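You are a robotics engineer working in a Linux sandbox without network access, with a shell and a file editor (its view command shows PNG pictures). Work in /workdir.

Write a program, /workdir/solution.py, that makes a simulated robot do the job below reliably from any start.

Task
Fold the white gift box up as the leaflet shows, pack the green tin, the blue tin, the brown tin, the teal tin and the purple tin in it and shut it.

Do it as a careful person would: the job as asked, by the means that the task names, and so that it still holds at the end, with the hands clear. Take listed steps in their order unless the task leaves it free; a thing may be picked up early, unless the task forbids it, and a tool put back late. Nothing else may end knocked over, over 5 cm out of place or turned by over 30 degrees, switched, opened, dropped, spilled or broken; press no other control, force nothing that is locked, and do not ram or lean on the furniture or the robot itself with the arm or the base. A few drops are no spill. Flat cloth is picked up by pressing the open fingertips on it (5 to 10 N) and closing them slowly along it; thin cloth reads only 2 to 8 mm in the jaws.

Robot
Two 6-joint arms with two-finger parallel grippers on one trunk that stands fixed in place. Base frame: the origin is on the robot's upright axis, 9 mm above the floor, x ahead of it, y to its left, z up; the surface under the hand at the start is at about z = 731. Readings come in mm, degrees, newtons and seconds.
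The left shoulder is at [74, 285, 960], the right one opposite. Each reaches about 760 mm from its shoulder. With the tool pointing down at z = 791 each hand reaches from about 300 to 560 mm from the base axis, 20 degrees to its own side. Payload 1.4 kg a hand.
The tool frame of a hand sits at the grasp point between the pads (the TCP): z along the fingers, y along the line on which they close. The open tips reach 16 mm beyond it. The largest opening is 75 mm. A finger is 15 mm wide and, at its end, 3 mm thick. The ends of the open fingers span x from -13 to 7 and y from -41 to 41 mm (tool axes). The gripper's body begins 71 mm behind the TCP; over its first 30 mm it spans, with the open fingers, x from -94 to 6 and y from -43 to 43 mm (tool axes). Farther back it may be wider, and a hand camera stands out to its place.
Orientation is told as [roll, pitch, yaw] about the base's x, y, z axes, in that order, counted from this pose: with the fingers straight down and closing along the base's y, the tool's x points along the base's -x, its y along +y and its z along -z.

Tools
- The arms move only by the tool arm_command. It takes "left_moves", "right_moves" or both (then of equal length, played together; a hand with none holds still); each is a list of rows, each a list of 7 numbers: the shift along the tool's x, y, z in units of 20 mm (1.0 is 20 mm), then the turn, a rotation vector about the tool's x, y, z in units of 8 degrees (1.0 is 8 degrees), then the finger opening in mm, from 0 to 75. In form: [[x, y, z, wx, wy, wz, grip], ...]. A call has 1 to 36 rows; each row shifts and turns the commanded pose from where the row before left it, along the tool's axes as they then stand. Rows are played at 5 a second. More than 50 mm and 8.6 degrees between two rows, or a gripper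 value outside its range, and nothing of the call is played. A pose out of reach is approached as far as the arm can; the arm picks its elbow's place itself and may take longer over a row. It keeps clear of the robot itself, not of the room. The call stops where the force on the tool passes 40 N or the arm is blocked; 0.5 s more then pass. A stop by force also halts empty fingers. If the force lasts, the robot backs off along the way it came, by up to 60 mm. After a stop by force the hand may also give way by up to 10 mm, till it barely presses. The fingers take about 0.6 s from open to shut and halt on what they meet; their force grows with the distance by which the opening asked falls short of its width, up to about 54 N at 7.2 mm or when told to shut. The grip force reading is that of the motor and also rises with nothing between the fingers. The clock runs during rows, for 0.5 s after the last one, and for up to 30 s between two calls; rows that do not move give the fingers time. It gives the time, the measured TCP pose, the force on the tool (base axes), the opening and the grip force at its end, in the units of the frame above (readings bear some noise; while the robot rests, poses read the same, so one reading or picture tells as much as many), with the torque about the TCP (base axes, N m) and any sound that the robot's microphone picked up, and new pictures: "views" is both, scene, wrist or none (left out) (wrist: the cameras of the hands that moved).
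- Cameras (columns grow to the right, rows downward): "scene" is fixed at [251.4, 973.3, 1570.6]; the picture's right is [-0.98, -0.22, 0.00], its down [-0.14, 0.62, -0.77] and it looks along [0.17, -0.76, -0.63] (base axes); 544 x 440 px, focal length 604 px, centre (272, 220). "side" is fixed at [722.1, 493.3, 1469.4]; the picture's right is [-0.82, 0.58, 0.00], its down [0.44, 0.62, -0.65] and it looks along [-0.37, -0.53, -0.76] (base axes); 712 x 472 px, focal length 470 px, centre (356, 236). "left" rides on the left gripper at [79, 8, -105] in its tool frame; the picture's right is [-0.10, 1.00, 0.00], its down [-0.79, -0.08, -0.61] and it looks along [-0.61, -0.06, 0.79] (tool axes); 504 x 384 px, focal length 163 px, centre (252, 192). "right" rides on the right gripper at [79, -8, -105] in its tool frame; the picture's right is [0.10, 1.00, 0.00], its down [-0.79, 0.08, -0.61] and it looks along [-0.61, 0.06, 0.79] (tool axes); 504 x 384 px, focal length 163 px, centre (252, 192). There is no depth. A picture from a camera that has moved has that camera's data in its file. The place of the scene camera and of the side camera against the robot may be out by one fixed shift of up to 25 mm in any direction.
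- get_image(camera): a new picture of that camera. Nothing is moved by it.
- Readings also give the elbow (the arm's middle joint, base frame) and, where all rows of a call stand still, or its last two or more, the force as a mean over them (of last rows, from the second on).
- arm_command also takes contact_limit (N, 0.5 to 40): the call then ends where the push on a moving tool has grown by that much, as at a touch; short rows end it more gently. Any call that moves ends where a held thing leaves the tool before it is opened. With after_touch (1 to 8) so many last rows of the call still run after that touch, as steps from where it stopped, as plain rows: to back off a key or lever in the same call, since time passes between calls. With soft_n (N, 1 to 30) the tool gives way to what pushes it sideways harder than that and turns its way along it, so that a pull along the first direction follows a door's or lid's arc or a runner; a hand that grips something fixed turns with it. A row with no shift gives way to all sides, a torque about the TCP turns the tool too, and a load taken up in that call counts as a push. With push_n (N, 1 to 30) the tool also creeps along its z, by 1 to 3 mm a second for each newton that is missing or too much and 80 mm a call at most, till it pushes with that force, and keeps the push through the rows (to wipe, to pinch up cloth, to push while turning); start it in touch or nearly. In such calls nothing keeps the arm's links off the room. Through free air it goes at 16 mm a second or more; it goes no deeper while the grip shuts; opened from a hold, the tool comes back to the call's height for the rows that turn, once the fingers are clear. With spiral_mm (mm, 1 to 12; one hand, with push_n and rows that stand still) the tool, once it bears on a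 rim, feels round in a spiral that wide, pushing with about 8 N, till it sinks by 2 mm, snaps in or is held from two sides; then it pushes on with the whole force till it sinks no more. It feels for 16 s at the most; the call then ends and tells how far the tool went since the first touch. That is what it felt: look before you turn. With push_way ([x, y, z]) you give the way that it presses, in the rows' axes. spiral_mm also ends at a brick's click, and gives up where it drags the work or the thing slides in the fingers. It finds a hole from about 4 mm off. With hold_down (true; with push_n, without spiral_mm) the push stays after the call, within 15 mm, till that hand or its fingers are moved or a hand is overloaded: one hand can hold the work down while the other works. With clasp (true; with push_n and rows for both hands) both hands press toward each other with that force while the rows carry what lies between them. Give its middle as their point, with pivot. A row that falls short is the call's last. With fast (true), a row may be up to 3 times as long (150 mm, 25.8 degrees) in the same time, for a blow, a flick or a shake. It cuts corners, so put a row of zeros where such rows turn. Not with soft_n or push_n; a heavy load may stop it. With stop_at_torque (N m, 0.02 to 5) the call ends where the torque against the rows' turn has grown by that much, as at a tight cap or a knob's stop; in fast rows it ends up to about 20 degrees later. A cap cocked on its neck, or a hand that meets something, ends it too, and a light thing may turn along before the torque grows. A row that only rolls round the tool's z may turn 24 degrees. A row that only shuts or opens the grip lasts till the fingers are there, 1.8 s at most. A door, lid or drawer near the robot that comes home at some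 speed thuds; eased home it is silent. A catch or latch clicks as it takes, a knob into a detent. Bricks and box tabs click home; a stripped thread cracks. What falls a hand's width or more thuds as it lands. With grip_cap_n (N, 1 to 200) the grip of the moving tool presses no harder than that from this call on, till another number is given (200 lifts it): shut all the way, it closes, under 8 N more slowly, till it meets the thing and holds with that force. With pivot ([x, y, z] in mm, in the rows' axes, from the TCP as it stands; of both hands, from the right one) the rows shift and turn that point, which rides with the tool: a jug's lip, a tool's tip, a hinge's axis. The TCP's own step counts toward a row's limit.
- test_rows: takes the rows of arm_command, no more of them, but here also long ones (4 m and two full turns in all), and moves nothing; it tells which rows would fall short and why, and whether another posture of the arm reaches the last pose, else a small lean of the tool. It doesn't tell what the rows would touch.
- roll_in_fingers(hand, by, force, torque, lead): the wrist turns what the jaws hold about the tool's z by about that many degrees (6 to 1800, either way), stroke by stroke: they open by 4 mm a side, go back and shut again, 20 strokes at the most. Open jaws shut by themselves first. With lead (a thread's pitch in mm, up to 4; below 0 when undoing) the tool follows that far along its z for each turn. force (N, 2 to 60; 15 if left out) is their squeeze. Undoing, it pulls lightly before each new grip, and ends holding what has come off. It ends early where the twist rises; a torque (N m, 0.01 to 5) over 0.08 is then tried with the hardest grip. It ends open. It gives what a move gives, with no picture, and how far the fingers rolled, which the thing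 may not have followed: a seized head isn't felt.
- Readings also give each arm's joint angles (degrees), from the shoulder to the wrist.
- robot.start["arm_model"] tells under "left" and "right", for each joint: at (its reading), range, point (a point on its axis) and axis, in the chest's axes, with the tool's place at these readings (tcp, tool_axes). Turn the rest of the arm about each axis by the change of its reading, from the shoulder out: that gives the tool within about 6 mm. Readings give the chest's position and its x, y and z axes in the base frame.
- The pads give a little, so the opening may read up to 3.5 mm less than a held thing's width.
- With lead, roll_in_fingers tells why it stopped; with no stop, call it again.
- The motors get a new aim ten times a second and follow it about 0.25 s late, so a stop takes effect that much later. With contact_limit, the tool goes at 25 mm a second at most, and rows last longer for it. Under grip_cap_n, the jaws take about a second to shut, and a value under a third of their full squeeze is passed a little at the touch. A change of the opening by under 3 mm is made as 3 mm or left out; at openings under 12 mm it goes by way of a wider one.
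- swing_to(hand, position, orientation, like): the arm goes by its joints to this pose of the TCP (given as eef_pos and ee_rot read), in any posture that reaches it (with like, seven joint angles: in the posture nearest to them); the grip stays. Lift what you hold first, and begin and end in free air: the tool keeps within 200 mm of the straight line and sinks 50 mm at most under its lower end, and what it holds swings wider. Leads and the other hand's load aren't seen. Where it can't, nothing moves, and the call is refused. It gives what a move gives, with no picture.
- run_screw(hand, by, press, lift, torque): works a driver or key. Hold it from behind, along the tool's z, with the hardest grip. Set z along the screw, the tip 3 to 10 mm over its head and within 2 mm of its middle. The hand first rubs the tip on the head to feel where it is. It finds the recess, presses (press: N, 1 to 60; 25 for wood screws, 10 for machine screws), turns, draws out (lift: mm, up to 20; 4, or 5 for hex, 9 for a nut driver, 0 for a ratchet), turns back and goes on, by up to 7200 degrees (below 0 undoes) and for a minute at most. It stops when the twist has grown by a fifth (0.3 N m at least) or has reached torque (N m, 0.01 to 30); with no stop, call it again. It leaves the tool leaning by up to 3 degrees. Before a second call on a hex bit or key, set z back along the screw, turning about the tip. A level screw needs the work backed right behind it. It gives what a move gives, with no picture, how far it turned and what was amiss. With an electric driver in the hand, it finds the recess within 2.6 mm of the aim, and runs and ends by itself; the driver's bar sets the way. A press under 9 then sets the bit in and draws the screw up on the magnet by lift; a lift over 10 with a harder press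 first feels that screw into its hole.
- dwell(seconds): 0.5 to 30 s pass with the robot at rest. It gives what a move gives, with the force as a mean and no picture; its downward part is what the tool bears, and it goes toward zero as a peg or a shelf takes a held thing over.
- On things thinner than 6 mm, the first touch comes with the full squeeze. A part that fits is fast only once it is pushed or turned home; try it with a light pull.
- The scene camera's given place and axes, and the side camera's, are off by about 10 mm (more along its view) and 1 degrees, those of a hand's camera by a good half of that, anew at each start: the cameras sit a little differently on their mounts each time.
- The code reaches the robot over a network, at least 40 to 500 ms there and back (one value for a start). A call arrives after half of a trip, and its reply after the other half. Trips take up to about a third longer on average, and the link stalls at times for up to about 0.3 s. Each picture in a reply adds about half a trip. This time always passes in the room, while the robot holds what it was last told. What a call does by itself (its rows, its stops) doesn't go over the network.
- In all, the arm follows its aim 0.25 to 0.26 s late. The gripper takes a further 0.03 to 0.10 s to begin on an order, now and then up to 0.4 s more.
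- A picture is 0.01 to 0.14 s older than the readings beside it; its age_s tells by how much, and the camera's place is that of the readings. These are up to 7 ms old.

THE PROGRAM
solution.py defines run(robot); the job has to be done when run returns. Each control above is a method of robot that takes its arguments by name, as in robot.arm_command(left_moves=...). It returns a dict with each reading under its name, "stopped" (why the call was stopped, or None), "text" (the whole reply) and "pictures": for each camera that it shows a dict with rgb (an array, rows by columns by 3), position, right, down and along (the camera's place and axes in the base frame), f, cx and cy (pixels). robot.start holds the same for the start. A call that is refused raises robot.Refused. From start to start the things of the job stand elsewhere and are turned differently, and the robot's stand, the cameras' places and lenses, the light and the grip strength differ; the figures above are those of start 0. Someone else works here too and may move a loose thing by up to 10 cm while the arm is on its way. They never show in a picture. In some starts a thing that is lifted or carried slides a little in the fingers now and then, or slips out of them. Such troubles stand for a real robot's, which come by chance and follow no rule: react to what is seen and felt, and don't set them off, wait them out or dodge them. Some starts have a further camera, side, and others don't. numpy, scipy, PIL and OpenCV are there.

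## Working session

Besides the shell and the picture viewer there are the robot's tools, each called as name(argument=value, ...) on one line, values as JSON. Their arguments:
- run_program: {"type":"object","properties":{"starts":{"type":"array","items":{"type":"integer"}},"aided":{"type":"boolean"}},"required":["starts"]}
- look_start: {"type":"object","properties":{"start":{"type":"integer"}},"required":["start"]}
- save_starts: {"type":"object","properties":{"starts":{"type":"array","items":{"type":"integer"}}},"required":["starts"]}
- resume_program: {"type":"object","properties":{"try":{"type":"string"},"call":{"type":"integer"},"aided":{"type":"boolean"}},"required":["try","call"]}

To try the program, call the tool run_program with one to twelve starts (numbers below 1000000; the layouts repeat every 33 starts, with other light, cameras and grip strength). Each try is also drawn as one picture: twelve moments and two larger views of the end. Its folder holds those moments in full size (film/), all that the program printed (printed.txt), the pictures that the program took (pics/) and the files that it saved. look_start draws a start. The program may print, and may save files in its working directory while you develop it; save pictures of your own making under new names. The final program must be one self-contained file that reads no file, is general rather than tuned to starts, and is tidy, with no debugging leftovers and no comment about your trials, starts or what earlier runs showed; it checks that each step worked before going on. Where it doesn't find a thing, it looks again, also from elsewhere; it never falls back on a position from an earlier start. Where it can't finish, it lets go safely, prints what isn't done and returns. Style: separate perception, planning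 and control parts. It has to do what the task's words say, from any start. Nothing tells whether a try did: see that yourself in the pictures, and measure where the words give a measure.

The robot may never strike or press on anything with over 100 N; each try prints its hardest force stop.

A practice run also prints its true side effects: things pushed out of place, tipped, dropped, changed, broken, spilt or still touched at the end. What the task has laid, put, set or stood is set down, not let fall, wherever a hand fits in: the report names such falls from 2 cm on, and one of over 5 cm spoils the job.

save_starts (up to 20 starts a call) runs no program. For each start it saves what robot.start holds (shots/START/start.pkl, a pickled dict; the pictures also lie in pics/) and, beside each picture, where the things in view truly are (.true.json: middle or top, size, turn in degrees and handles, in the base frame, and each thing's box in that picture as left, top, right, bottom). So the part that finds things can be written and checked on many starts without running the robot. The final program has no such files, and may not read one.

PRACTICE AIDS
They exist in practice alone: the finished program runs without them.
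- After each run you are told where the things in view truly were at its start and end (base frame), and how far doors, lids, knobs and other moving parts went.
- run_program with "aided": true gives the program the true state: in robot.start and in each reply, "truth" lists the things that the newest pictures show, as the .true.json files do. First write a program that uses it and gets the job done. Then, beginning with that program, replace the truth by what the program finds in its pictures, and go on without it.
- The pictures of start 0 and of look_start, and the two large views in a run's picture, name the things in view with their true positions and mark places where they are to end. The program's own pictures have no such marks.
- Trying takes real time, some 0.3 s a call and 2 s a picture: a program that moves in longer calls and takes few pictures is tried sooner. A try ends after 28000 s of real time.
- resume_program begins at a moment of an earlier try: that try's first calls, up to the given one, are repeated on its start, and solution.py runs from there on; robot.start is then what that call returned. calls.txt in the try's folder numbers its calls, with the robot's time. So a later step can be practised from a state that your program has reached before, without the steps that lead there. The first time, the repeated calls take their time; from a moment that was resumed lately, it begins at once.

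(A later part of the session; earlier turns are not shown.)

```bash
cd /workdir && ls && wc -l src/*.py && cat mk.sh && cat exp/harness.py
```

```text
__pycache__
crop.py
data
dev.py
dr.sh
dry.py
ed.py
exp
last.sh
mk.sh
mont.py
mx.py
ov.py
pics
qd.py
runs
shots
show.sh
smoke.py
solution.py
src
start0
t_blk.py
t_col.py
t_dbg.py
t_feas.py
t_find.py
t_map.py
t_tin.py
t_tinr.py
t_tsc.py
top.py
tr.py
ts.py
v
vw.py
   117 src/a_geom.py
   158 src/b_arm.py
    65 src/c_box.py
   448 src/d_see.py
   105 src/d_seeb.py
    86 src/d_seec.py
   279 src/e_plan.py
   406 src/e_strokes.py
   238 src/e_tsteps.py
   127 src/f_ctl.py
   292 src/g_job.py
  2321 total
cd /workdir; cat src/*.py exp/harness.py > solution.py; echo "$1" >> solution.py; [ -n "$2" ] && cat exp/$2.py >> solution.py; python3 -m py_compile solution.py


import time,pickle,traceback,copy
RESUME=None;UNTIL=99;AID=True
np.set_printoptions(suppress=True,precision=1,linewidth=200)
TN={'left side':'side-','right side':'side+','left front ear':'front ear-','right front ear':'front ear+','left back ear':'back ear-','right back ear':'back ear+','front wall':'front','wall top':'rim','inner wall':'inner','back wall':'back','lid':'lid','left lid wing':'wing-','right lid wing':'wing+','lid flap':'flap'}
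def f0(v): return '['+' '.join(f'{x:.0f}' for x in v)+']'
def fpr(c):
    e=Rotation.from_matrix(c.marks[-1].swing@c.attitude@np.diag([-1.,1,-1])).as_euler('ZXY',degrees=True)
    return f'{c.hand[0]}{f0(c.marks[0].point[:2])}({e[0]:.0f},{-e[2]:.0f},{e[1]:.0f})'+''.join(f' {k}={v:.0f}' for k,v in c.least.items() if v<1)
class Spy:
    def __init__(s,robot):
        s.r=robot;s.start=robot.start;s.Refused=robot.Refused;s.n=0;s.calls=[];s.ang={};s.tins=[];s.place=None;s.take(robot.start)
    def take(s,r):
        if r.get('truth'): s.tins=[t['centre'] for t in r['truth'] if t['name']=='tin']
        for t in r.get('truth',[]):
            if t['name']=='white gift box': s.place=vec(*t['centre'][:2],t['foot_top_z'][0],t['yaw']);s.tilt=t['tilt']
            elif 'now' in t and t['name'][15:] in TN: s.ang[TN[t['name'][15:]]]=t['now']
    def __getattr__(s,k):
        def f(**kw):
            if k=='test_rows':
                r=s.r.test_rows(**kw);s.n+=1;s.tr=r['text'];return r
            r=getattr(s.r,k)(**kw);s.n+=1;s.take(r);s.calls.append((s.n,k,kw,{a:b for a,b in r.items() if a!='pictures'}))
            extra=[l for l in r['text'].split('\n') if not l.startswith(('stops so','left_','right_','time_s','chest','left joints allow','right joints allow','taken')) and 'so far' not in l]
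            if extra: print('   !!',s.n,[e.replace('hand out of reach, approached as far as the arm can','OOR')[:110] for e in extra])
            return r
        return f
class Stop(Exception): pass
def pack_view(v): return dict(name=v.name,png=cv2.imencode('.png',v.rgb)[1],pic={k:x for k,x in v.picture.items() if k!='rgb'},joints=v.joints,gaps=v.gaps,**v.dev)
_vi=View.__init__
def _vinit(s,name,picture,*a): _vi(s,name,picture,*a);s.picture=picture
View.__init__=_vinit
class DevJob(Job):
    def __init__(s,robot):
        s.spy=Spy(robot);s.ck=ck=RESUME and pickle.load(open('/workdir/runs/%s/%s.ck'%RESUME,'rb'));s.views=[];s.checks=[]
        if ck: s.spy.start=ck['start'];vars(s.spy).update(ck['spy'])
        super().__init__(s.spy);E=s.estimator;view=s.rig.view;s.at=ck['at'] if ck else -1
        def spied(camera):
            v=view(camera);v.dev=dict(n=s.spy.n,ang=dict(s.spy.ang),place=s.spy.place,tins=s.spy.tins,state=E.state.copy(),cov=E.covariance.astype('f4'),loose=dict(s.scene.loose),packed=dict(s.scene.packed),doing=s.doing,k=len(s.views));s.views.append(pack_view(v));return v
        s.rig.view=spied
        if ck:
            E.state,E.covariance=ck['E'];vars(s.rig).update(ck['rig']);s.rig.aim={h:Aim(**a) for h,a in ck['aim'].items()}
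            B=s.scene.bench=Bench.__new__(Bench);B.frame=ck['frame'];B.distances=ck['dist'].astype('f4');s.scene.loose,s.scene.packed=ck['tins'];vars(s).update(ck.get('job',{}))
    def save(s,at):
        if at>UNTIL: raise Stop
        E=s.estimator;B=s.scene.bench
        pickle.dump(dict(at=at,start=dict(s.spy.start),spy={k:getattr(s.spy,k) for k in ('n','ang','place','tins')},E=(E.state,E.covariance),aim={h:vars(a) for h,a in s.rig.aim.items()},
            rig={k:v for k,v in vars(s.rig).items() if k not in ('robot','arms','estimator','aim','view')},frame=B.frame,dist=np.minimum(B.distances,255).round().astype('u1'),tins=(s.scene.loose,s.scene.packed),job={k:getattr(s,k) for k in ('locked',) if hasattr(s,k)}),open(f'{at}.ck','wb'))
    def report(s,tag,names=()):
        E=s.estimator;a=E.angles();t=s.spy.ang
        print(f'  {tag} #{s.spy.n} box{f0(E.part("place"))}'+(f' err{f0(E.part("place")-s.spy.place)}' if s.spy.place is not None else ''),*[f'{k}={a[k]:.0f}/{t.get(k,np.nan):.0f}' for k in a if k in names or abs(a[k]-t.get(k,a[k]))>7])
    def tins(s):
        T=np.array(s.spy.tins).reshape(-1,3);print('  tins',*[f'{c[:2]}{f0(p[:2])}'+(f'e{np.linalg.norm((T-p)[:,:2],axis=1).min():.0f}' if len(T) else '') for c,p in s.scene.loose.items()])
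    def survey(s):
        if not s.ck: super().survey();s.report('survey');s.tins()
    def fold(s,step):
        if s.deep: return super().fold(step)
        at=s.steps.index(step);at+=at==len(s.steps)-1
        if at>=s.at: s.save(at);print(f'{at} {step.label} #{s.spy.n}');s.deep=1;super().fold(step);s.deep=0
    deep=0
    def pack(s):
        at=len(s.steps)-1
        if at>=s.at: s.save(at);print(f'{at} pack #{s.spy.n}');s.tins();super().pack()
    def check(s,step,*a):
        r=super().check(step,*a);s.report('check',step.leaves)
        for k,v in s.spy.ang.items():
            if AID and abs(s.estimator.angles()[k]-v)>12: s.estimator.expect_angle(k,v,3)
        return r
    def follow(s,c,*a,**k):
        n=s.spy.n;FEEL.clear()
        try: super().follow(c,*a,**k)
        finally: print('   ',fpr(c),f'#{n}',f0(c.goal) if hasattr(c,'goal') else '',*FEEL)
    def move_tin(s,c,plan):
        super().move_tin(c,plan);T=np.array(s.spy.tins).reshape(-1,3);p=dict(zip({**s.scene.loose,**s.scene.packed},s.scene.tins()))[c]
        print('    ',c,'packed'*(c in s.scene.packed),f0(apply(inverse(s.estimator.box()),p)),f'e{np.linalg.norm((T-p)[:,:2],axis=1).min():.0f}' if len(T) else '')
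    def make_room(s,step):
        b=s.estimator.box();super().make_room(step)
        if not np.allclose(b,s.estimator.box()): s.report('moved')
_fe=Estimator.feel
def _feel(s,*a):
    m=_fe(s,*a);FEEL.append(f'{m:.1f}');return m
FEEL=[];Estimator.feel=_feel
_bp=better_place
def better_place(*a):
    r=_bp(*a);print('  goal',f0([*r[0][:2,3],azimuth(r[0][:3,0])]),r[1]);return r
_run=run
def run(robot):
    global Job
    jobs=[];t=time.time();c=time.process_time()
    def Job(r): jobs.append(DevJob(r));return jobs[0]
    try: _run(robot)
    except Stop: pass
    except Exception: print(traceback.format_exc()[-900:])
    j=jobs[0];print(f'END {time.time()-t:.0f}s cpu {time.process_time()-c:.0f}s calls {j.spy.n} views {len(j.views)}',vars(j.spy).get('tr','')[:50])
    pickle.dump(j.spy.calls,open('calls.pkl','wb'));pickle.dump((dict(j.spy.start),j.views),open('views.pkl','wb'));print(' '*3100+'.')
```

```bash
cd /workdir && cat src/g_job.py
```

```text
class Job:
    """Makes the strokes one after another and checks what each has done."""

    ATTEMPTS, ZEALS = 4, (1, 1.15, 1, 0.85, 1.3, 1.1, 1)

    def __init__(self, robot):
        self.rig, self.cameras = Rig(robot), list(robot.start["pictures"])
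        self.eyes = [vec(*picture["position"]) for name, picture in robot.start["pictures"].items() if name not in HANDS]
        self.estimator = self.rig.estimator
        self.scene, self.steps = Scene(self.estimator), folding_steps()
        self.engaged, self.tried, self.setbacks, self.doing = [], [], {}, "looking for the box"

    def run(self):
        self.survey()
        for step in self.steps[:-1]:
            self.fold(step)
        self.pack()
        self.fold(self.steps[-1])

    # Looking

    def planner(self):
        return Planner(self.scene)

    def look(self, cameras, without=()):
        views = [self.rig.view(camera) for camera in cameras]
        for view in views:
            self.scene.follow_box(view, without)
        return views

    def survey(self):
        for facing in (0, 35, -35):
            if facing:
                self.rig.play({hand: [Aim(tool_at(apply(self.rig.tool(hand), TIPS), attitude(facing, 15), TIPS), OPEN)]
                               for hand in HANDS[:1]})
            views = [self.rig.view(camera) for camera in self.cameras]
            if self.scene.find_blank(views):
                break
        else:
            raise Trouble("the box is nowhere to be seen")
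        self.scene.survey(views)
        for along in ((190, -200), (40, -340)):
            for hand, offset in zip(HANDS, along):
                self.look_over(hand, apply(self.estimator.box(), offset * EY))
            self.scene.survey([self.rig.view(hand) for hand in HANDS])
        self.rest(*HANDS)
        self.scene.survey([self.rig.view(camera) for camera in self.cameras])

    def look_over(self, hand, point):
        """Bring a hand's camera to where it sees across the bench past a point."""
        across, planner = self.scene.bench.frame[:3, 0], self.planner()
        spots = [point + (x, y, height) for height, x, y in product((210, 290), (-30, 30, -90), (0, -70, 70, -140))]
        self.go_to(planner.best(lookouts(planner, point + 190 * across, spots), [hand], self.others()))

    def check(self, step, views):
        """Read off the pictures which angles a step has left."""
        views = views + self.look(self.cameras, step.scans[0][0])
        for trials in step.scans:
            self.scene.read_angles(views, trials)
        for view in views[-len(self.cameras):]:
            self.scene.follow_box(view)
        self.scene.follow_tins(views[-len(self.cameras):])

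    # Moving

    def others(self):
        planner = self.planner()
        return {other_hand(hand): planner.spheres(hand, self.rig.commanded[hand], self.rig.tool(hand)) for hand in HANDS}

    def go_to(self, choice):
        hand, aim = choice.hand, choice.hover.aim(choice.attitude).placed(self.estimator.box())
        now = self.rig.aim[hand]
        if steps_between(now.tool, aim.tool, 20, 6) > 1:
            way = self.planner().way(hand, now.tool, aim.tool, max(aim.gap, now.gap), self.others()[hand])
            self.rig.play({hand: [Aim(tool, aim.gap) for tool in way[2::3]] + [aim]})

    def rest(self, *hands):
        for hand in hands:
            self.go_to(resting_place(self.planner(), hand, self.eyes, self.others()))

    def approach(self, choice, without=()):
        """Go to where a stroke begins and make sure that the box is still where it was planned for."""
        before = self.estimator.box()
        self.go_to(choice)
        view = self.look([choice.hand], without)[0]
        if steps_between(before, self.estimator.box(), 25, 8) > 1:
            raise Trouble("the box has moved")
        return view

    def follow(self, choice, helper=None, partner=None, holding=False):
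        """Lead a hand through its marks. A helper braces against its push; a partner moves along with it."""
        rig, paths = self.rig, {}
        movers, braced = [choice] + [partner] * bool(partner), helper and rig.aim[helper.hand]
        self.engaged += movers
        self.tried = [(mover.hand, mover.tools[0]) for mover in movers]
        for marks in zip(*[[mover.hover] + mover.marks for mover in movers]):
            for mover, mark in zip(movers, marks):
                paths.setdefault(mover.hand, []).append(mark.aim(mover.attitude).placed(self.estimator.box()))
            mark, aim = marks[0], paths[choice.hand][-1]
            if helper:
                push = aim.force * (1, 1, 0)
                paths.setdefault(helper.hand, []).append(
                    Aim(braced.tool, braced.gap, braced.force - push / 2 if mark.support else -push))
            if mark.then:
                rig.play(paths, holding)
                paths = {}
            if mark.then == "settle":
                rig.settle(choice.hand)
            elif mark.then == "feel":
                for mover, mark in zip(movers, marks):
                    self.feel(mover, mark)
            elif mark.then == "arrived":
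                print("     miss", rig.miss(choice.hand) @ self.estimator.box()[:3, :3])  # DEV
                if rig.miss(choice.hand) @ unit(aim.force) > 12:
                    raise Trouble("something is in the way")
            elif mark.then == "alone":
                self.let_go(helper)
                helper = None
            elif mark.then == "gripped":
                if rig.gap(choice.hand) < aim.opening() + 0.8:
                    raise Trouble("there is nothing between the fingers")
            elif mark.then:
                rig.wait(mark.then)
        if paths:
            rig.play(paths)

    def feel(self, choice, mark):
        """Correct the height by fingertips that bear on the bench, going lower if they don't yet."""
        for _ in range(2):
            if self.estimator.feel(choice.hand, self.rig.joints(choice.hand), mark.spot, mark.point[2]) > -3:
                return
            self.rig.play({choice.hand: [mark.aim(choice.attitude).placed(self.estimator.box())]})

    def let_go(self, choice):
        """Take the load off a hand where it is, then draw it away."""
        hand, rig = choice.hand, self.rig
        aim, tool = rig.aim[hand], rig.tool(hand)
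        gap = min(OPEN, rig.gap(hand) + 16) if rig.gap(hand) > aim.opening() + 0.8 or 0 < aim.gap < 15 else aim.gap
        away = self.estimator.box()[:3, :3] @ choice.away if choice.away else -70 * tool[:3, 2]
        self.engaged = [other for other in self.engaged if other is not choice]
        rig.play({hand: [aim.toward(Aim(tool, aim.gap, shut=aim.shut), share) for share in (0.4, 0.8, 1)]
                  + [Aim(tool, gap, stride=8), Aim(pose(None, away) @ tool, gap, stride=15)]})

    def clear_hands(self, *first):
        hands = list(first)
        for choice in self.engaged[::-1]:
            self.let_go(choice)
            hands.append(choice.hand)
        self.rest(*dict.fromkeys(hands + list(HANDS)))

    def perform(self, choice, **how):
        self.follow(choice, **how)
        self.engaged = [other for other in self.engaged if other is how.get("helper")]

    # Folding

    def fold(self, step):
        """Try a step till it holds, each time in another way and with another push."""
        for zeal in (*self.ZEALS, None):
            if self.done(step):
                return
            for earlier in step.needs:
                self.fold(earlier)
            self.doing, self.scene.setbacks, views = step.label, self.setbacks.setdefault(step, []), []
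            if zeal is None:
                raise Trouble("the fold doesn't hold")
            try:
                self.make_room(step)
                views = self.make_strokes(step, zeal)
            except Trouble as trouble:
                print(f"{step.label}: {trouble}")
            self.estimator.expect_shift(4, 2)
            self.clear_hands()
            self.check(step, views)
            if not self.done(step):
                self.setbacks[step] += self.tried

    def done(self, step):
        return step.done(self.estimator.angles(), self.rig.clicks)

    def make_strokes(self, step, zeal):
        """Gives the picture that the working hand takes of its fold."""
        choice, helper, _ = plan_step(self.planner(), step)
        if hasattr(choice, "y"):
            choice.marks = choice.script(helper.y - choice.y)
        choice.marks = [mark.but(force=mark.force * (zeal, zeal, 1)) for mark in choice.marks]
        if helper:
            self.approach(helper)
            self.follow(helper)
        if step.strokes is shut_lid:
            self.expect(helper.marks[-1].angles, 6)
        self.approach(choice)
        self.perform(choice, helper=helper)
        self.expect(step.leaves, 6)
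        views = self.look([choice.hand], step.scans[0][0])
        self.rest(choice.hand)
        return views

    def expect(self, angles, spread):
        for name, angle in angles.items():
            self.estimator.expect_angle(name, angle, spread)

    def has_room(self, steps):
        """Whether the first of these steps can be made here, and with it those that work on the same part."""
        together = {loosen_front: 3, raise_front: 2, loosen_lid: 2}.get(steps[0].strokes, 1)
        angles = accumulate([step.leaves for step in steps], lambda bent, more: {**bent, **more}, initial=self.estimator.angles())
        return all(step_cost(Planner(self.scene, angles=bent), step) < FAIR for step, bent in zip(steps[:together], angles))

    def make_room(self, step):
        """Where a step is hard to make, move the box, and first the tins that are in its way."""
        alike = [later for later in self.steps[self.steps.index(step):] if later.suits == step.suits]
        if self.has_room(alike):
            return
        goal, colours, swept = better_place(self.scene, alike)
        for colour in colours:
            self.move_tin(colour, lambda: tin_parking(self.scene, colour, swept, self.scene.loose[colour]))
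        for moves in range(4):
            near = steps_between(self.estimator.box(), goal, 9, 3)
            if near == 1 or moves and near < 4 and self.has_room(alike):
                return
            choice, partner, _ = box_move(self.planner(), goal)
            for mover in filter(None, (choice, partner)):
                self.approach(mover)
            self.perform(choice, partner=partner)
            self.estimator.expect_shift(10, 4, goal)
            self.clear_hands(choice.hand)
            self.look(self.cameras)

    # Packing

    def move_tin(self, colour, plan):
        """Make a planned stroke on a tin once the hand's camera has seen it where the plan has it,
        and see where the stroke has left it."""
        scene = self.scene
        for _ in range(self.ATTEMPTS):
            choice, expected = plan(), scene.loose[colour]
            self.rest(other_hand(choice.hand))
            if not scene.sight_tin([self.approach(choice)], colour, expected + square_grid(5, 130)):
                break
            if colour in scene.packed:
                return
            if np.linalg.norm(scene.loose[colour] - expected) < 15:
                choice.marks = choice.script(apply(inverse(self.estimator.box()), scene.loose[colour]))
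                self.perform(choice, holding=True)
                goal = apply(self.estimator.box(), choice.goal)
                scene.note_tin(colour, goal)
                scene.sight_tin(self.look([choice.hand]), colour, goal + square_grid(5, 130))
                return
        raise Trouble(f"the {colour} tin isn't where it was")

    def search_tin(self, colour):
        """Look for a tin afresh, from where the hands wait and then from other places."""
        self.scene.note_tin(colour, None)
        self.scene.follow_tins(self.look(self.cameras))
        for hand, along in (("right", -200), ("right", 0), ("right", -340), ("left", 0), ("left", 190)):
            if colour in {**self.scene.loose, **self.scene.packed}:
                return
            with suppress(Trouble):
                self.rest(other_hand(hand))
                self.look_over(hand, apply(self.estimator.box(), (-40, along, 0)))
                self.scene.follow_tins(self.look(self.cameras))

    def pack(self):
        scene, failures = self.scene, dict.fromkeys(TIN_HUES, 0)
        for _ in range(len(TIN_HUES) * self.ATTEMPTS):
            if len(scene.packed) == len(TIN_HUES):
                return self.clear_hands()
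            front = apply(self.estimator.box(), (-40, -150, 0))
            colour = min((name for name in TIN_HUES if name not in scene.packed),
                         key=lambda name: 150 * failures[name] + np.linalg.norm(scene.loose.get(name, front) - front))
            self.doing, scene.setbacks = f"packing the {colour} tin", self.setbacks.setdefault(colour, [])
            try:
                if colour not in scene.loose:
                    raise Trouble("it is nowhere to be seen")
                self.move_tin(colour, partial(tin_packing, scene, colour))
            except Trouble as trouble:
                print(f"{self.doing}: {trouble}")
                failures[colour] += 1
                scene.setbacks += self.tried
                self.clear_hands()
                self.search_tin(colour)
        raise Trouble("it can't be got into the box")


def run(robot):
    job = Job(robot)
    try:
        job.run()
    except (Trouble, robot.Refused) as trouble:
        print(f"Not done from {job.doing} on: {trouble}")
```

```bash
cd /workdir && ./mk.sh "" && cat src/c_box.py src/d_see.py
```

```text
# ---------------------------------------------------------------------------
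# Box model.  Box axes: origin on the bench under the middle of the floor,
# y from the front wall toward the lid, z up.
# ---------------------------------------------------------------------------

CARD = 3.0
HALF_WIDTH, HALF_DEPTH, WALL = 91.5, 96.5, 43.0
EAR_HINGE, LID_HINGE, FLAP_HINGE, WING_HINGE = 93.3, 139.5, 322.7, 87.7


class Panel:
    """A stiff piece of the blank. Its outline runs anticlockwise as it lies flat;
    the last edge (last corner to first) is the crease that joins it to its parent."""

    def __init__(self, parent, outline, free_edges):
        self.parent = parent
        self.outline = np.array([(x, y, CARD / 2) for x, y in outline])
        self.free_edges = free_edges
        self.hinge = (self.outline[0] + self.outline[-1]) / 2
        self.axis = unit(self.outline[0] - self.outline[-1])

    def mirrored(self, parent):
        last = len(self.outline) - 2
        return Panel(parent, [(-x, y) for x, y, _ in self.outline[::-1]], [last - i for i in self.free_edges])


def both_halves(half):
    return half + [(-x, y) for x, y in half[::-1]]


def cut_blank():
    side = Panel("floor", [(91.5, -93.3), (135, -93.3), (135, 93.3), (91.5, 93.3)], [1])
    front_ear = Panel("side+", [(95.2, -93.3), (95.2, -149.3), (123, -149.3), (133.4, -129.5), (133.4, -93.3)], [0, 1, 2, 3])
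    back_ear = Panel("side+", [(133.4, 93.3), (133.4, 124), (123.3, 144), (95.2, 144), (95.2, 93.3)], [0, 1, 2, 3])
    wing = Panel("lid", [(87.7, 145), (102, 152.5), (113, 165), (123.3, 184), (123.3, 304), (87.7, 319)], [0, 1, 2, 3, 4])
    return {
        "floor": Panel(None, both_halves([(91.5, -96.5), (91.5, 96.5)]), []),
        "side+": side, "side-": side.mirrored("floor"),
        "front ear+": front_ear, "front ear-": front_ear.mirrored("side-"),
        "back ear+": back_ear, "back ear-": back_ear.mirrored("side-"),
        "front": Panel("floor", both_halves([(-93.3, -96.5), (-93.3, -139.5)]), [0, 2]),
        "rim": Panel("front", both_halves([(-89.5, -139.5), (-89.5, -146.3)]), [0, 2]),
        "inner": Panel("rim", both_halves([(-89.5, -146.3), (-87.3, -187), (-68, -187), (-66, -190.3), (-35, -190.3),
                                           (-33, -187)]), [0, 1, 3, 5, 7, 9, 10]),
        "back": Panel("floor", both_halves([(91.5, 96.5), (91.5, 139.5)]), [0, 2]),
        "lid": Panel("back", both_halves([(87.7, 139.5), (87.7, 322.7)]), []),
        "wing+": wing, "wing-": wing.mirrored("lid"),
        "flap": Panel("lid", both_halves([(83, 322.7), (71, 358)]), [0, 1, 2]),
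    }


PANELS = cut_blank()
CREASES = [name for name in PANELS if name != "floor"]
SLOTS = [(-69, -32, -92.2, -87.8), (32, 69, -92.2, -87.8)]


def panel_frames(angles):
    """Where each panel of the flat blank has gone, given the crease angles."""
    frames = {"floor": np.eye(4)}
    for name in CREASES:
        panel = PANELS[name]
        frames[name] = frames[panel.parent] @ about(panel.hinge, panel.axis, angles.get(name, 0.0))
    return frames


# ---------------------------------------------------------------------------
# Perception
# ---------------------------------------------------------------------------

class View:
    """One picture with its lens and the arm readings that go with it."""

    def __init__(self, name, picture, joints, gaps):
        self.name, self.joints, self.gaps = name, joints, gaps
        self.rgb = np.asarray(picture["rgb"], np.uint8)
        self.stated = camera_pose(picture)
        self.focal = picture["f"]
        self.centre = vec(picture["cx"], picture["cy"]) - 0.5
        self.grey = cv2.GaussianBlur(self.rgb.astype(np.float32) @ np.float32([0.55, 0.4, 0.05]), (0, 0), 0.7)
        self.slopes = np.dstack(np.gradient(np.log(self.grey + 15))[::-1])
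        self.colour = cv2.GaussianBlur(self.rgb.astype(np.float32), (0, 0), 1.0) + 5
        self.paleness = np.log(self.grey + 15) / 2 - 3 * coolness(self.colour)

    def edge_strength(self, pixels, normals, reach):
        """0 to 1: how plainly an edge with that normal runs within `reach` of each pixel."""
        if not len(pixels):
            return np.zeros(0)
        offsets = np.arange(-reach - 1, reach + 2)
        slopes = sample(self.slopes, pixels[:, None] + offsets[:, None] * normals[:, None])
        across = np.abs((slopes * normals[:, None]).sum(-1))
        along = np.abs((slopes * (normals[:, None, ::-1] * (1, -1))).sum(-1))
        plain = np.maximum(0, across - 2 * along) ** 2
        return (plain / (plain + 0.02 ** 2) * (1 - 0.5 * (offsets / (reach + 1)) ** 2)).max(1)

    def project(self, points):
        return self.centre + self.focal * points[..., :2] / np.maximum(points[..., 2:], 1.0)

    def rays(self, pixels):
        flat = (np.asarray(pixels, float) - self.centre) / self.focal
        return np.concatenate([flat, np.ones_like(flat[..., :1])], -1)

    def shows(self, points, border=3):
        pixels = self.project(points)
        size = self.grey.shape[::-1]
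        return (points[..., 2] > 15) & ((pixels > border) & (pixels < np.subtract(size, border + 1))).all(-1)

    def normal_rates(self, points, normals):
        """Pixels moved along each picture normal per mm that a point moves (camera axes)."""
        depth = points[:, 2:]
        return self.focal / depth * np.c_[normals, -(normals * points[:, :2] / depth).sum(1)]


def coolness(colours):
    """Above zero for the blue and green of the bench tops, about zero for card."""
    cool, red = colours[..., 1:].max(-1), colours[..., 0]
    return (cool - red) / (cool + red)


def masked(image, hidden):
    """The image with no value where it is hidden, nor from its border on."""
    return np.pad(np.where(hidden, np.nan, image)[1:-1, 1:-1], 1, constant_values=np.nan).astype(np.float32)


def sample(image, pixels):
    count = pixels.size // 2
    rows = np.resize(np.clip(pixels, -1e4, 1e4).astype(np.float32), (count // 512 + 1, 512, 2))
    values = cv2.remap(image, rows, None, cv2.INTER_LINEAR, borderMode=cv2.BORDER_REPLICATE)
    return values.reshape(-1, *image.shape[2:])[:count].reshape(pixels.shape[:-1] + image.shape[2:])


def nearest_steps(grey, pixels, normals, spread, either_way):
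    """Offset along each normal of the likeliest step from bright to dark, and its contrast."""
    reach = int(min(30, np.ceil(2.5 * spread.max()))) + 2
    offsets = np.arange(-reach - 2, reach + 3)
    along = np.c_[-normals[:, 1], normals[:, 0]][:, None]
    line = pixels[:, None] + offsets[:, None] * normals[:, None]
    profile = sum(sample(grey, line + shift * along) for shift in (-1.5, 0, 1.5)) / 3
    drop = profile[:, :-2] - profile[:, 2:]
    drop = np.where(either_way[:, None], np.abs(drop), drop)
    before, here, after = drop[:, :-2], drop[:, 1:-1], drop[:, 2:]
    contrast = np.maximum(here, 0) / (np.maximum(profile[:, :-4], profile[:, 4:]) + 15)
    merit = np.sqrt(np.minimum(contrast, 0.3)) * np.exp(-0.5 * (offsets[2:-2] / (1.5 * spread[:, None] + 1)) ** 2)
    rows, best = np.arange(len(pixels)), np.argmax(merit * (here >= before) * (here >= after), 1)
    a, b, c = before[rows, best], here[rows, best], after[rows, best]
    return offsets[best + 2] + np.clip(0.5 * (a - c) / (a - 2 * b + c - 1e-6), -1, 1), contrast[rows, best]


def robust_step(rates, misses, weights, tolerance, prior_information, current):
    """One Gauss-Newton step that lets outliers fade; gives the step and the information."""
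    step = np.zeros(len(current))
    for widen in (2.0, 1.4, 1.0, 1.0):
        fade = 1 / (1 + ((misses - rates @ step) / (widen * tolerance)) ** 2) ** 2
        weighted = rates.T * (weights * fade)
        information = weighted @ rates + prior_information
        step = np.linalg.solve(information, weighted @ misses - prior_information @ current)
    return step, information


class BoxEdges:
    """Points along the cut edges and creases of the blank, and which of them a camera sees."""

    SPACING, GRID, CORNER = 5.0, 2.0, vec(-140, -195)

    def __init__(self):
        self.names = list(PANELS)
        rows = []
        for index, panel in enumerate(PANELS.values()):
            for edge in panel.free_edges:
                rows += self._along(panel.outline[edge], panel.outline[edge + 1], index, False)
            if panel.parent:
                rows += self._along(panel.outline[-1], panel.outline[0], index, True)
        for x0, x1, y0, y1 in SLOTS:
            rows += self._along(vec(x1 - 2, y0, CARD / 2), vec(x0 + 2, y0, CARD / 2), 0, False)
            rows += self._along(vec(x0 + 2, y1, CARD / 2), vec(x1 - 2, y1, CARD / 2), 0, False)
        self.points, self.outward, self.panel, self.crease = (np.array(column) for column in zip(*rows))
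        self.parent = np.array([self.names.index(p.parent or "floor") for p in PANELS.values()])
        self.carries = np.eye(len(self.names), dtype=bool)
        for index in range(1, len(self.names)):
            self.carries[index] |= self.carries[self.parent[index]]
        self.labels = np.full((int(560 * self.GRID), int(280 * self.GRID)), 255, np.uint8)
        for index, panel in enumerate(PANELS.values()):
            cv2.fillPoly(self.labels, [self._cells(panel.outline)], index)
        for x0, x1, y0, y1 in SLOTS:
            cv2.fillPoly(self.labels, [self._cells(np.array([(x0, y0), (x1, y0), (x1, y1), (x0, y1)]))], 255)

    def _along(self, a, b, index, crease):
        count = max(1, round(np.linalg.norm(b - a) / self.SPACING))
        return [(a + (k + 0.5) / count * (b - a), np.cross(unit(b - a), EZ), index, crease) for k in range(count)]

    def _cells(self, points):
        cells = np.round((points[..., :2] - self.CORNER) * self.GRID)
        return np.clip(cells, 0, np.subtract(self.labels.shape[::-1], 1)).astype(np.int32)

    def hanging_on(self, creases):
        return self.carries[self.panel][:, [self.names.index(name) for name in creases]].any(1)

    def covers(self, points):
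        """Whether points (box axes) lie under the flat blank."""
        cells = self._cells(points)
        return self.labels[cells[..., 1], cells[..., 0]] < 255

    def hits(self, frames, eye, points):
        """For each panel and ray from the eye through a point: how far behind the point they meet."""
        rays = unit(points - eye)
        origins = np.einsum("pji,pj->pi", frames[:, :3, :3], eye - frames[:, :3, 3])
        local = rays @ frames[:, :3, :3]
        depth = (CARD / 2 - origins[:, 2:]) / np.where(np.abs(local[..., 2]) < 1e-6, 1e-6, local[..., 2])
        cells = self._cells(origins[:, None] + depth[..., None] * local)
        met = (self.labels[cells[..., 1], cells[..., 0]] == np.arange(len(frames))[:, None]) & (depth > 0)
        return np.where(met, depth - np.linalg.norm(points - eye, axis=1), np.inf)

    def visible(self, frames, eye, chosen=slice(None)):
        """Index, place and outward direction of the points in sight; the card's half thickness
        as a vector where its cut face shows; and whether more card lies behind them."""
        index = np.arange(len(self.points))[chosen]
        panel, crease = self.panel[index], self.crease[index]
        own, parent = frames[panel], frames[self.parent[panel]]
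        points = np.einsum("nij,nj->ni", own[:, :3, :3], self.points[index]) + own[:, :3, 3]
        outward = np.einsum("nij,nj->ni", own[:, :3, :3], self.outward[index])
        face, parent_face = own[:, :3, 2], parent[:, :3, 2]
        to_eye = unit(eye - points)
        facing, parent_facing = (face * to_eye).sum(1), (parent_face * to_eye).sum(1)
        aside = unit(np.cross(np.cross(face, outward), to_eye))
        aside *= np.sign((aside * outward).sum(1))[:, None]
        cut_shows = ((outward * to_eye).sum(1) > 0) & ~crease
        ridge = crease & (facing * parent_facing < 0)
        near = np.sign(facing)[:, None] * face * CARD / 2
        bend = (face * parent_face).sum(1)
        corner = (near + np.sign(parent_facing)[:, None] * parent_face * CARD / 2) / np.maximum(1 + bend, 0.7)[:, None]
        points = points + np.where(ridge[:, None], aside * CARD * 0.43,
                                   np.where(crease[:, None], corner, near * ~cut_shows[:, None]))
        depth = self.hits(frames, eye, points + aside * np.where(cut_shows, 2.5, 1.2)[:, None])
        columns = np.arange(len(index))
        depth[panel, columns] = np.inf
        depth[self.parent[panel[crease]], columns[crease]] = np.inf
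        depth = depth.min(0)
        keep = (depth > np.where(crease, -1, 4)) & ~(crease & (bend > 0.9))
        on_card = np.isfinite(depth) | (crease & ~ridge)
        return index[keep], points[keep], aside[keep], (near * cut_shows[:, None])[keep], on_card[keep]


class Estimator:
    """A Kalman filter over the box's place and creases and the errors of the arms and cameras,
    fed by the edges of the box in the pictures."""

    PLAY = vec(0.2, 0.15, 0.25, 0.6, 0.5, 0.4)
    ROCK = vec(0.3, 0.15, 0.15)
    FINGER_OUTLINE = np.array([(7.1, 23.4, -57), (7, 21.6, -49.2), (6.6, 6.4, -12), (6.3, 1.8, 14.6),
                               (6.3, 0, 14.6), (-7.6, 0, 14.6), (-17.6, 0, 4), (-39.4, 0, -30)])

    def __init__(self, arms):
        self.arms, self.edges = arms, BoxEdges()
        self.blocks, means, spreads = {}, [], []
        parts = [("place", np.zeros(4), np.ones(4)), ("rock", np.zeros(3), self.ROCK),
                 ("angles", np.zeros(len(CREASES)), np.full(len(CREASES), 0.05))]
        for name in HANDS:
            parts += [((name, "offset"), np.zeros(6), vec(1.3, 0.8, 0.9, 2.3, 2.3, 1.5)),
                      ((name, "sag"), vec(0, 0.03, 0.15, 0.3, 0.3, 0), vec(0.01, 0.06, 0.15, 0.3, 0.4, 0.01)),
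                      ((name, "play"), np.zeros(6), self.PLAY),
                      ((name, "slack"), np.zeros(3), np.full(3, 2.0)),
                      ((name, "mount"), np.zeros(6), vec(3, 3, 6, 0.45, 0.45, 0.45))]
        parts += [((name, "mount"), np.zeros(6), vec(13, 13, 18, 0.8, 0.8, 0.8)) for name in ("scene", "side")]
        for key, mean, spread in parts:
            self.blocks[key] = np.arange(len(means), len(means) + len(mean))
            means += list(mean)
            spreads += list(spread)
        self.state, self.covariance = np.array(means), np.diag(np.square(spreads))
        self.clutter = np.zeros((0, 4))

    def part(self, key, state=None):
        return (self.state if state is None else state)[self.blocks[key]]

    def reset(self, indices, values, spreads):
        self.covariance[indices, :] = self.covariance[:, indices] = 0
        self.covariance[indices, indices] = np.square(spreads)
        self.state[indices] = values

    def box(self, state=None):
        """The box's axes as it lies flat on the bench."""
        x, y, z, yaw = self.part("place", state)
        return pose(turn(EZ, yaw), (x, y, z))

    def angles(self):
        return dict(zip(CREASES, self.part("angles")))

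    def angle_spread(self, name):
        index = self.blocks["angles"][CREASES.index(name)]
        return np.sqrt(self.covariance[index, index])

    def expect_angle(self, name, degrees, spread):
        self.reset(self.blocks["angles"][CREASES.index(name)], degrees, spread)

    def expect_shift(self, millimetres, degrees, box=None):
        indices = self.blocks["place"][[0, 1, 3]]
        self.covariance[indices, indices] += np.square([millimetres, millimetres, degrees])
        if box is not None:
            self.state[indices] = box[0, 3], box[1, 3], azimuth(box[:3, 0])

    def arm_moved(self, name, joint_travel):
        indices = self.blocks[name, "play"]
        kept = 0.9 * np.exp(-joint_travel / 40)
        self.state[indices] *= kept
        self.covariance[indices, :] *= kept
        self.covariance[:, indices] *= kept
        self.covariance[indices, indices] += (1 - kept ** 2) * self.PLAY ** 2

    def joint_error(self, name, joints, state=None):
        return (self.part((name, "offset"), state) + self.part((name, "play"), state)
                + self.part((name, "sag"), state) * self.arms[name].weight_torques(joints))

    def tool(self, name, joints, state=None):
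        """Where a tool truly is at these joint readings."""
        tool = self.arms[name].chain(joints + self.joint_error(name, joints, state))[0]
        return tool @ pose(None, self.part((name, "slack"), state))

    def readings_for(self, name, tool):
        """The joint readings at which a tool truly stands at this pose."""
        joints = self.arms[name].solve(tool @ pose(None, -self.part((name, "slack"))))[0]
        return joints - self.joint_error(name, joints)

    def mount(self, name, state=None):
        return self.arms[name].camera @ twist(self.part((name, "mount"), state))

    def camera(self, view, state=None):
        if view.name in HANDS:
            return self.tool(view.name, view.joints[view.name], state) @ self.mount(view.name, state)
        return view.stated @ twist(self.part((view.name, "mount"), state))

    def _camera_in_box(self, view, state=None):
        return inverse(self.box(state) @ twist(np.r_[0, 0, self.part("rock", state), 0])) @ self.camera(view, state)

    def hidden(self, view, by_tins=True):
        """Mask of the pixels that the robot or a tin covers."""
        mask = np.zeros(view.grey.shape, np.uint8)
        to_camera = inverse(self.camera(view))
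        spheres = [self.clutter] * by_tins
        for name in HANDS:
            if name == view.name:
                mask |= self._own_hand(view)
            else:
                centres, radii = self.arms[name].hull(self.tool(name, view.joints[name]), view.gaps[name])
                spheres.append(np.c_[centres, radii + 5])
        spheres = np.vstack(spheres)
        centres = apply(to_camera, spheres[:, :3])
        rows, columns = mask.shape
        rays = unit(view.rays(np.stack(np.meshgrid(np.arange(2, columns, 4), np.arange(2, rows, 4)), -1)))
        covered = behind_spheres(rays, centres, spheres[:, 3]).astype(np.uint8)
        return mask | cv2.resize(covered, (columns, rows), interpolation=cv2.INTER_NEAREST)

    def _own_hand(self, view):
        mask = np.zeros(view.grey.shape, np.uint8)
        opening = (0, view.gaps[view.name] / 2, 0)
        tip = np.array([(7, 0, 16), (-8, 0, 16), (7, 2, 16), (7, 7, -12), (7, 0, -12), (-30, 0, -12)]) + opening
        root = np.array([(7, 7, -12), (-30, 0, -12), (7, 23, -49), (7, 25, -62), (7, 0, -62),
                         (-85, 0, -52), (-85, 24, -66)]) + opening
        body = np.array([(x, y, z) for x in (7, -94) for y in (-45, 45) for z in (-58, -85)]
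                        + [(-15, y, -150) for y in (-30, 30)])
        for piece in (tip, root, tip * (1, -1, 1), root * (1, -1, 1), body):
            pixels = view.project(apply(inverse(self.mount(view.name)), piece))
            cv2.fillConvexPoly(mask, cv2.convexHull(pixels.astype(np.int32)), 1)
        return cv2.dilate(mask, np.ones((9, 9), np.uint8))

    def see_fingers(self, view):
        """Find how a hand's camera sits on its mount from the outline of its fingers."""
        points, along = [], []
        for edge, count in enumerate((5, 12, 12, 2, 0, 6, 8)):
            a, b = self.FINGER_OUTLINE[edge:edge + 2] + (0, view.gaps[view.name] / 2, 0)
            points += [a + (k + 0.5) / count * (b - a) for k in range(count)]
            along += [unit(b - a)] * count
        points = np.vstack([points, np.multiply(points, (1, -1, 1))])
        along = np.vstack([along, np.multiply(along, (-1, 1, -1))])
        indices = self.blocks[view.name, "mount"]
        prior = self.covariance[np.ix_(indices, indices)] + np.diag(np.square([0.2, 0.2, 0.4, 0.03, 0.03, 0.1]))
        change = np.zeros(6)
        for spread in (6, 4, 3, 2, 1.2, 0.8, 0.6):
            to_camera = inverse(self.mount(view.name) @ twist(change))
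            local = apply(to_camera, points)
            pixels = view.project(local)
            normals = unit(view.project(apply(to_camera, points + 0.1 * along)) - pixels)[:, ::-1] * (1, -1)
            misses, contrast = nearest_steps(view.grey, pixels, normals, np.full(len(pixels), spread),
                                             np.zeros(len(pixels), bool))
            rate = view.normal_rates(local, normals)
            step, information = robust_step(-np.c_[rate, np.radians(np.cross(local, rate))], misses,
                                            (contrast > 0.08) / spread ** 2, spread, np.linalg.inv(prior), change)
            change += step
        quality = np.mean((np.abs(misses) < 1) & (contrast > 0.08))
        if quality > 0.6:
            self._absorb(np.eye(len(self.state))[indices], prior, change, information)
        return quality

    def feel(self, name, joints, spot, height):
        """Take in that the fingertip at a spot of a hand bears on something of that height; gives how far off that was."""
        corners = [(x, spot[1] + y, FINGER_END) for x in (-7.5, 7.5) for y in (-2, 2)]

        def above(state):
            return apply(inverse(self.box(state)) @ self.tool(name, joints, state), corners)[:, 2].min() - height

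        miss, noise = above(self.state), 0.7 ** 2
        rates = np.array([[above(self.state + 0.01 * row) - miss for row in np.eye(len(self.state))]]) / 0.01
        prior = rates @ self.covariance @ rates.T
        if abs(miss) < 13:
            self._absorb(rates, prior, -miss * prior[0] / (prior[0] + noise), 1 / prior + 1 / noise)
        return miss

    def _absorb(self, rates, prior, change, information):
        gain = self.covariance @ rates.T @ np.linalg.inv(prior)
        self.state += gain @ change
        self.covariance -= gain @ (prior - np.linalg.inv(information)) @ gain.T
        self.covariance = (self.covariance + self.covariance.T) / 2

    def _view_rates(self, view, camera):
        """How the camera's pose against the box, and the creases, follow from the state."""
        rates = np.zeros((6 + len(CREASES), len(self.state)))
        rates[6:, self.blocks["angles"]] = np.eye(len(CREASES))
        for key, indices in self.blocks.items():
            if key in ("place", "rock") or key[0] == view.name:
                for index in indices:
                    state = self.state.copy()
                    state[index] += 0.01
                    moved = self._camera_in_box(view, state)
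                    rates[:6, index] = np.r_[apply(inverse(camera), moved[:3, 3]), rotation_between(camera, moved)] / 0.01
        return rates

    def _outline(self, view, hidden, camera, angles, chosen=slice(None)):
        """The box's edge points in a picture, as the model has them."""
        frames = np.array(list(panel_frames(dict(zip(CREASES, angles))).values()))
        index, points, aside, thickness, on_card = self.edges.visible(frames, camera[:3, 3], chosen)
        to_camera = inverse(camera)
        keep = view.shows(apply(to_camera, points))
        cells = np.round(view.project(apply(to_camera, points[keep]))).astype(int)
        keep[keep] = hidden[cells[:, 1], cells[:, 0]] == 0
        local = apply(to_camera, points[keep])
        normals = unit((aside[keep] @ camera[:3, :3])[:, :2])
        rate = view.normal_rates(local, normals)
        return SimpleNamespace(frames=frames, panel=self.edges.panel[index[keep]], points=points[keep], local=local,
                               pixels=view.project(local), normals=normals, rate=rate, on_card=on_card[keep],
                               crease=self.edges.crease[index[keep]],
                               band=np.abs((rate * (thickness[keep] @ camera[:3, :3])).sum(1)))

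    def _outline_rates(self, outline, camera):
        columns = [-outline.rate, -np.radians(np.cross(outline.local, outline.rate))]
        rate = outline.rate @ camera[:3, :3].T
        for index, name in enumerate(CREASES, 1):
            frame, panel = outline.frames[index], PANELS[name]
            motion = np.cross(frame[:3, :3] @ panel.axis, outline.points - apply(frame, panel.hinge))
            columns.append(np.radians((motion * rate).sum(1)) * self.edges.carries[outline.panel, index])
        return np.column_stack(columns)

    def rate_angles(self, view, trials):
        """How well a picture bears out each trial, a dict of angles for some of the creases."""
        hidden, camera, angles, chosen = self.hidden(view), view.in_box, self.angles(), self.edges.hanging_on(trials[0])
        scores = []
        for trial in trials:
            outline = self._outline(view, hidden, camera, {**angles, **trial}.values(), chosen)
            strength = view.edge_strength(outline.pixels, outline.normals, 2)
            scores.append(np.sum((strength - 0.4) * np.where(outline.crease, 0.4, 1)))
        return np.array(scores)

    def search(self, view, millimetres, degrees, without=()):
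        """The slide of the box over the bench that best fits its silhouette to a picture, and how well."""
        camera, hidden = self._camera_in_box(view), self.hidden(view)
        frames = np.array(list(panel_frames(self.angles()).values()))
        _, points, aside, _, on_card = self.edges.visible(frames, camera[:3, 3], ~self.edges.hanging_on(without))
        points, aside = points[~on_card][::2], aside[~on_card][::2]
        if len(points) < 10:
            return 0.0, np.eye(4)
        paleness = masked(view.paleness, hidden)
        best = (0.0, np.eye(4))
        for step, reach, swing in ((12, millimetres, degrees), (4, 16, 4)):
            pairs = np.array([points - step * aside, points + step * aside])
            shifts = square_grid(step, reach)
            around, best = best[1], (-1.0, best[1])
            for yaw in np.arange(-swing, swing + 0.1, step / 4):
                to_camera = inverse(camera) @ around
                local = apply(to_camera @ pose(turn(EZ, yaw)), pairs) + (shifts @ to_camera[:3, :3].T)[:, None, None]
                values = sample(paleness, view.project(local.astype(np.float32)))
                scores = np.nansum(np.clip((values[:, 0] - values[:, 1]) / 0.5, 0, 1) - 0.35, 1) / len(points)
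                if scores.max() > best[0]:
                    best = (scores.max(), around @ pose(turn(EZ, yaw), shifts[scores.argmax()]))
        return best

    def see_box(self, view, slide=None, without=()):
        """Fit the box, but for what hangs on some creases, to a picture and take the result in, beginning
        where a search has found it if there was one. Gives the share of edges that fit."""
        hidden, start = self.hidden(view), self._camera_in_box(view)
        view.in_box, rates = start, self._view_rates(view, start)
        noise = np.r_[0.4, 0.4, 0.6, 0.1, 0.1, 0.1, np.minimum(1.0, [self.angle_spread(n) for n in CREASES])]
        prior = rates @ self.covariance @ rates.T + np.diag(noise ** 2)
        first = start if slide is None else inverse(slide) @ start
        change = np.r_[apply(inverse(start), first[:3, 3]), rotation_between(start, first), np.zeros(len(CREASES))]
        for narrowing in (1.0, 0.7, 0.45, 0.28, 0.15, 0.07, 0.03, 0.0):
            camera = start @ twist(change[:6])
            outline = self._outline(view, hidden, camera, self.part("angles") + change[6:], ~self.edges.hanging_on(without))
            if len(outline.pixels) < 25:
                return 0.0
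            slopes = self._outline_rates(outline, camera)
            spread = narrowing * np.minimum(np.sqrt(((slopes @ prior) * slopes).sum(1)), 14 if slide is None else 5)
            spread += 0.6 + 0.4 * outline.band
            misses, contrast = nearest_steps(view.grey, outline.pixels, outline.normals, spread, outline.on_card)
            misses -= 0.6 * np.clip(misses, -outline.band, outline.band)
            trust = np.clip(contrast / np.where(outline.on_card, 0.06, 0.12) - 0.3, 0, 1) / (1 + outline.on_card)
            step, information = robust_step(slopes, misses, 0.5 * trust / spread ** 2, spread,
                                            np.linalg.inv(prior), change)
            change += step
        fits = (np.abs(misses) < 1.2 + 0.4 * outline.band) & (trust > 0.1)
        quality = np.average(fits, weights=np.where(outline.on_card, 0.2, 1))
        self.last = (view, hidden, outline, fits)  # DEV
        if quality > 0.45:
            self._absorb(rates, prior, change, information)
            view.in_box = start @ twist(change[:6])
        return quality
```

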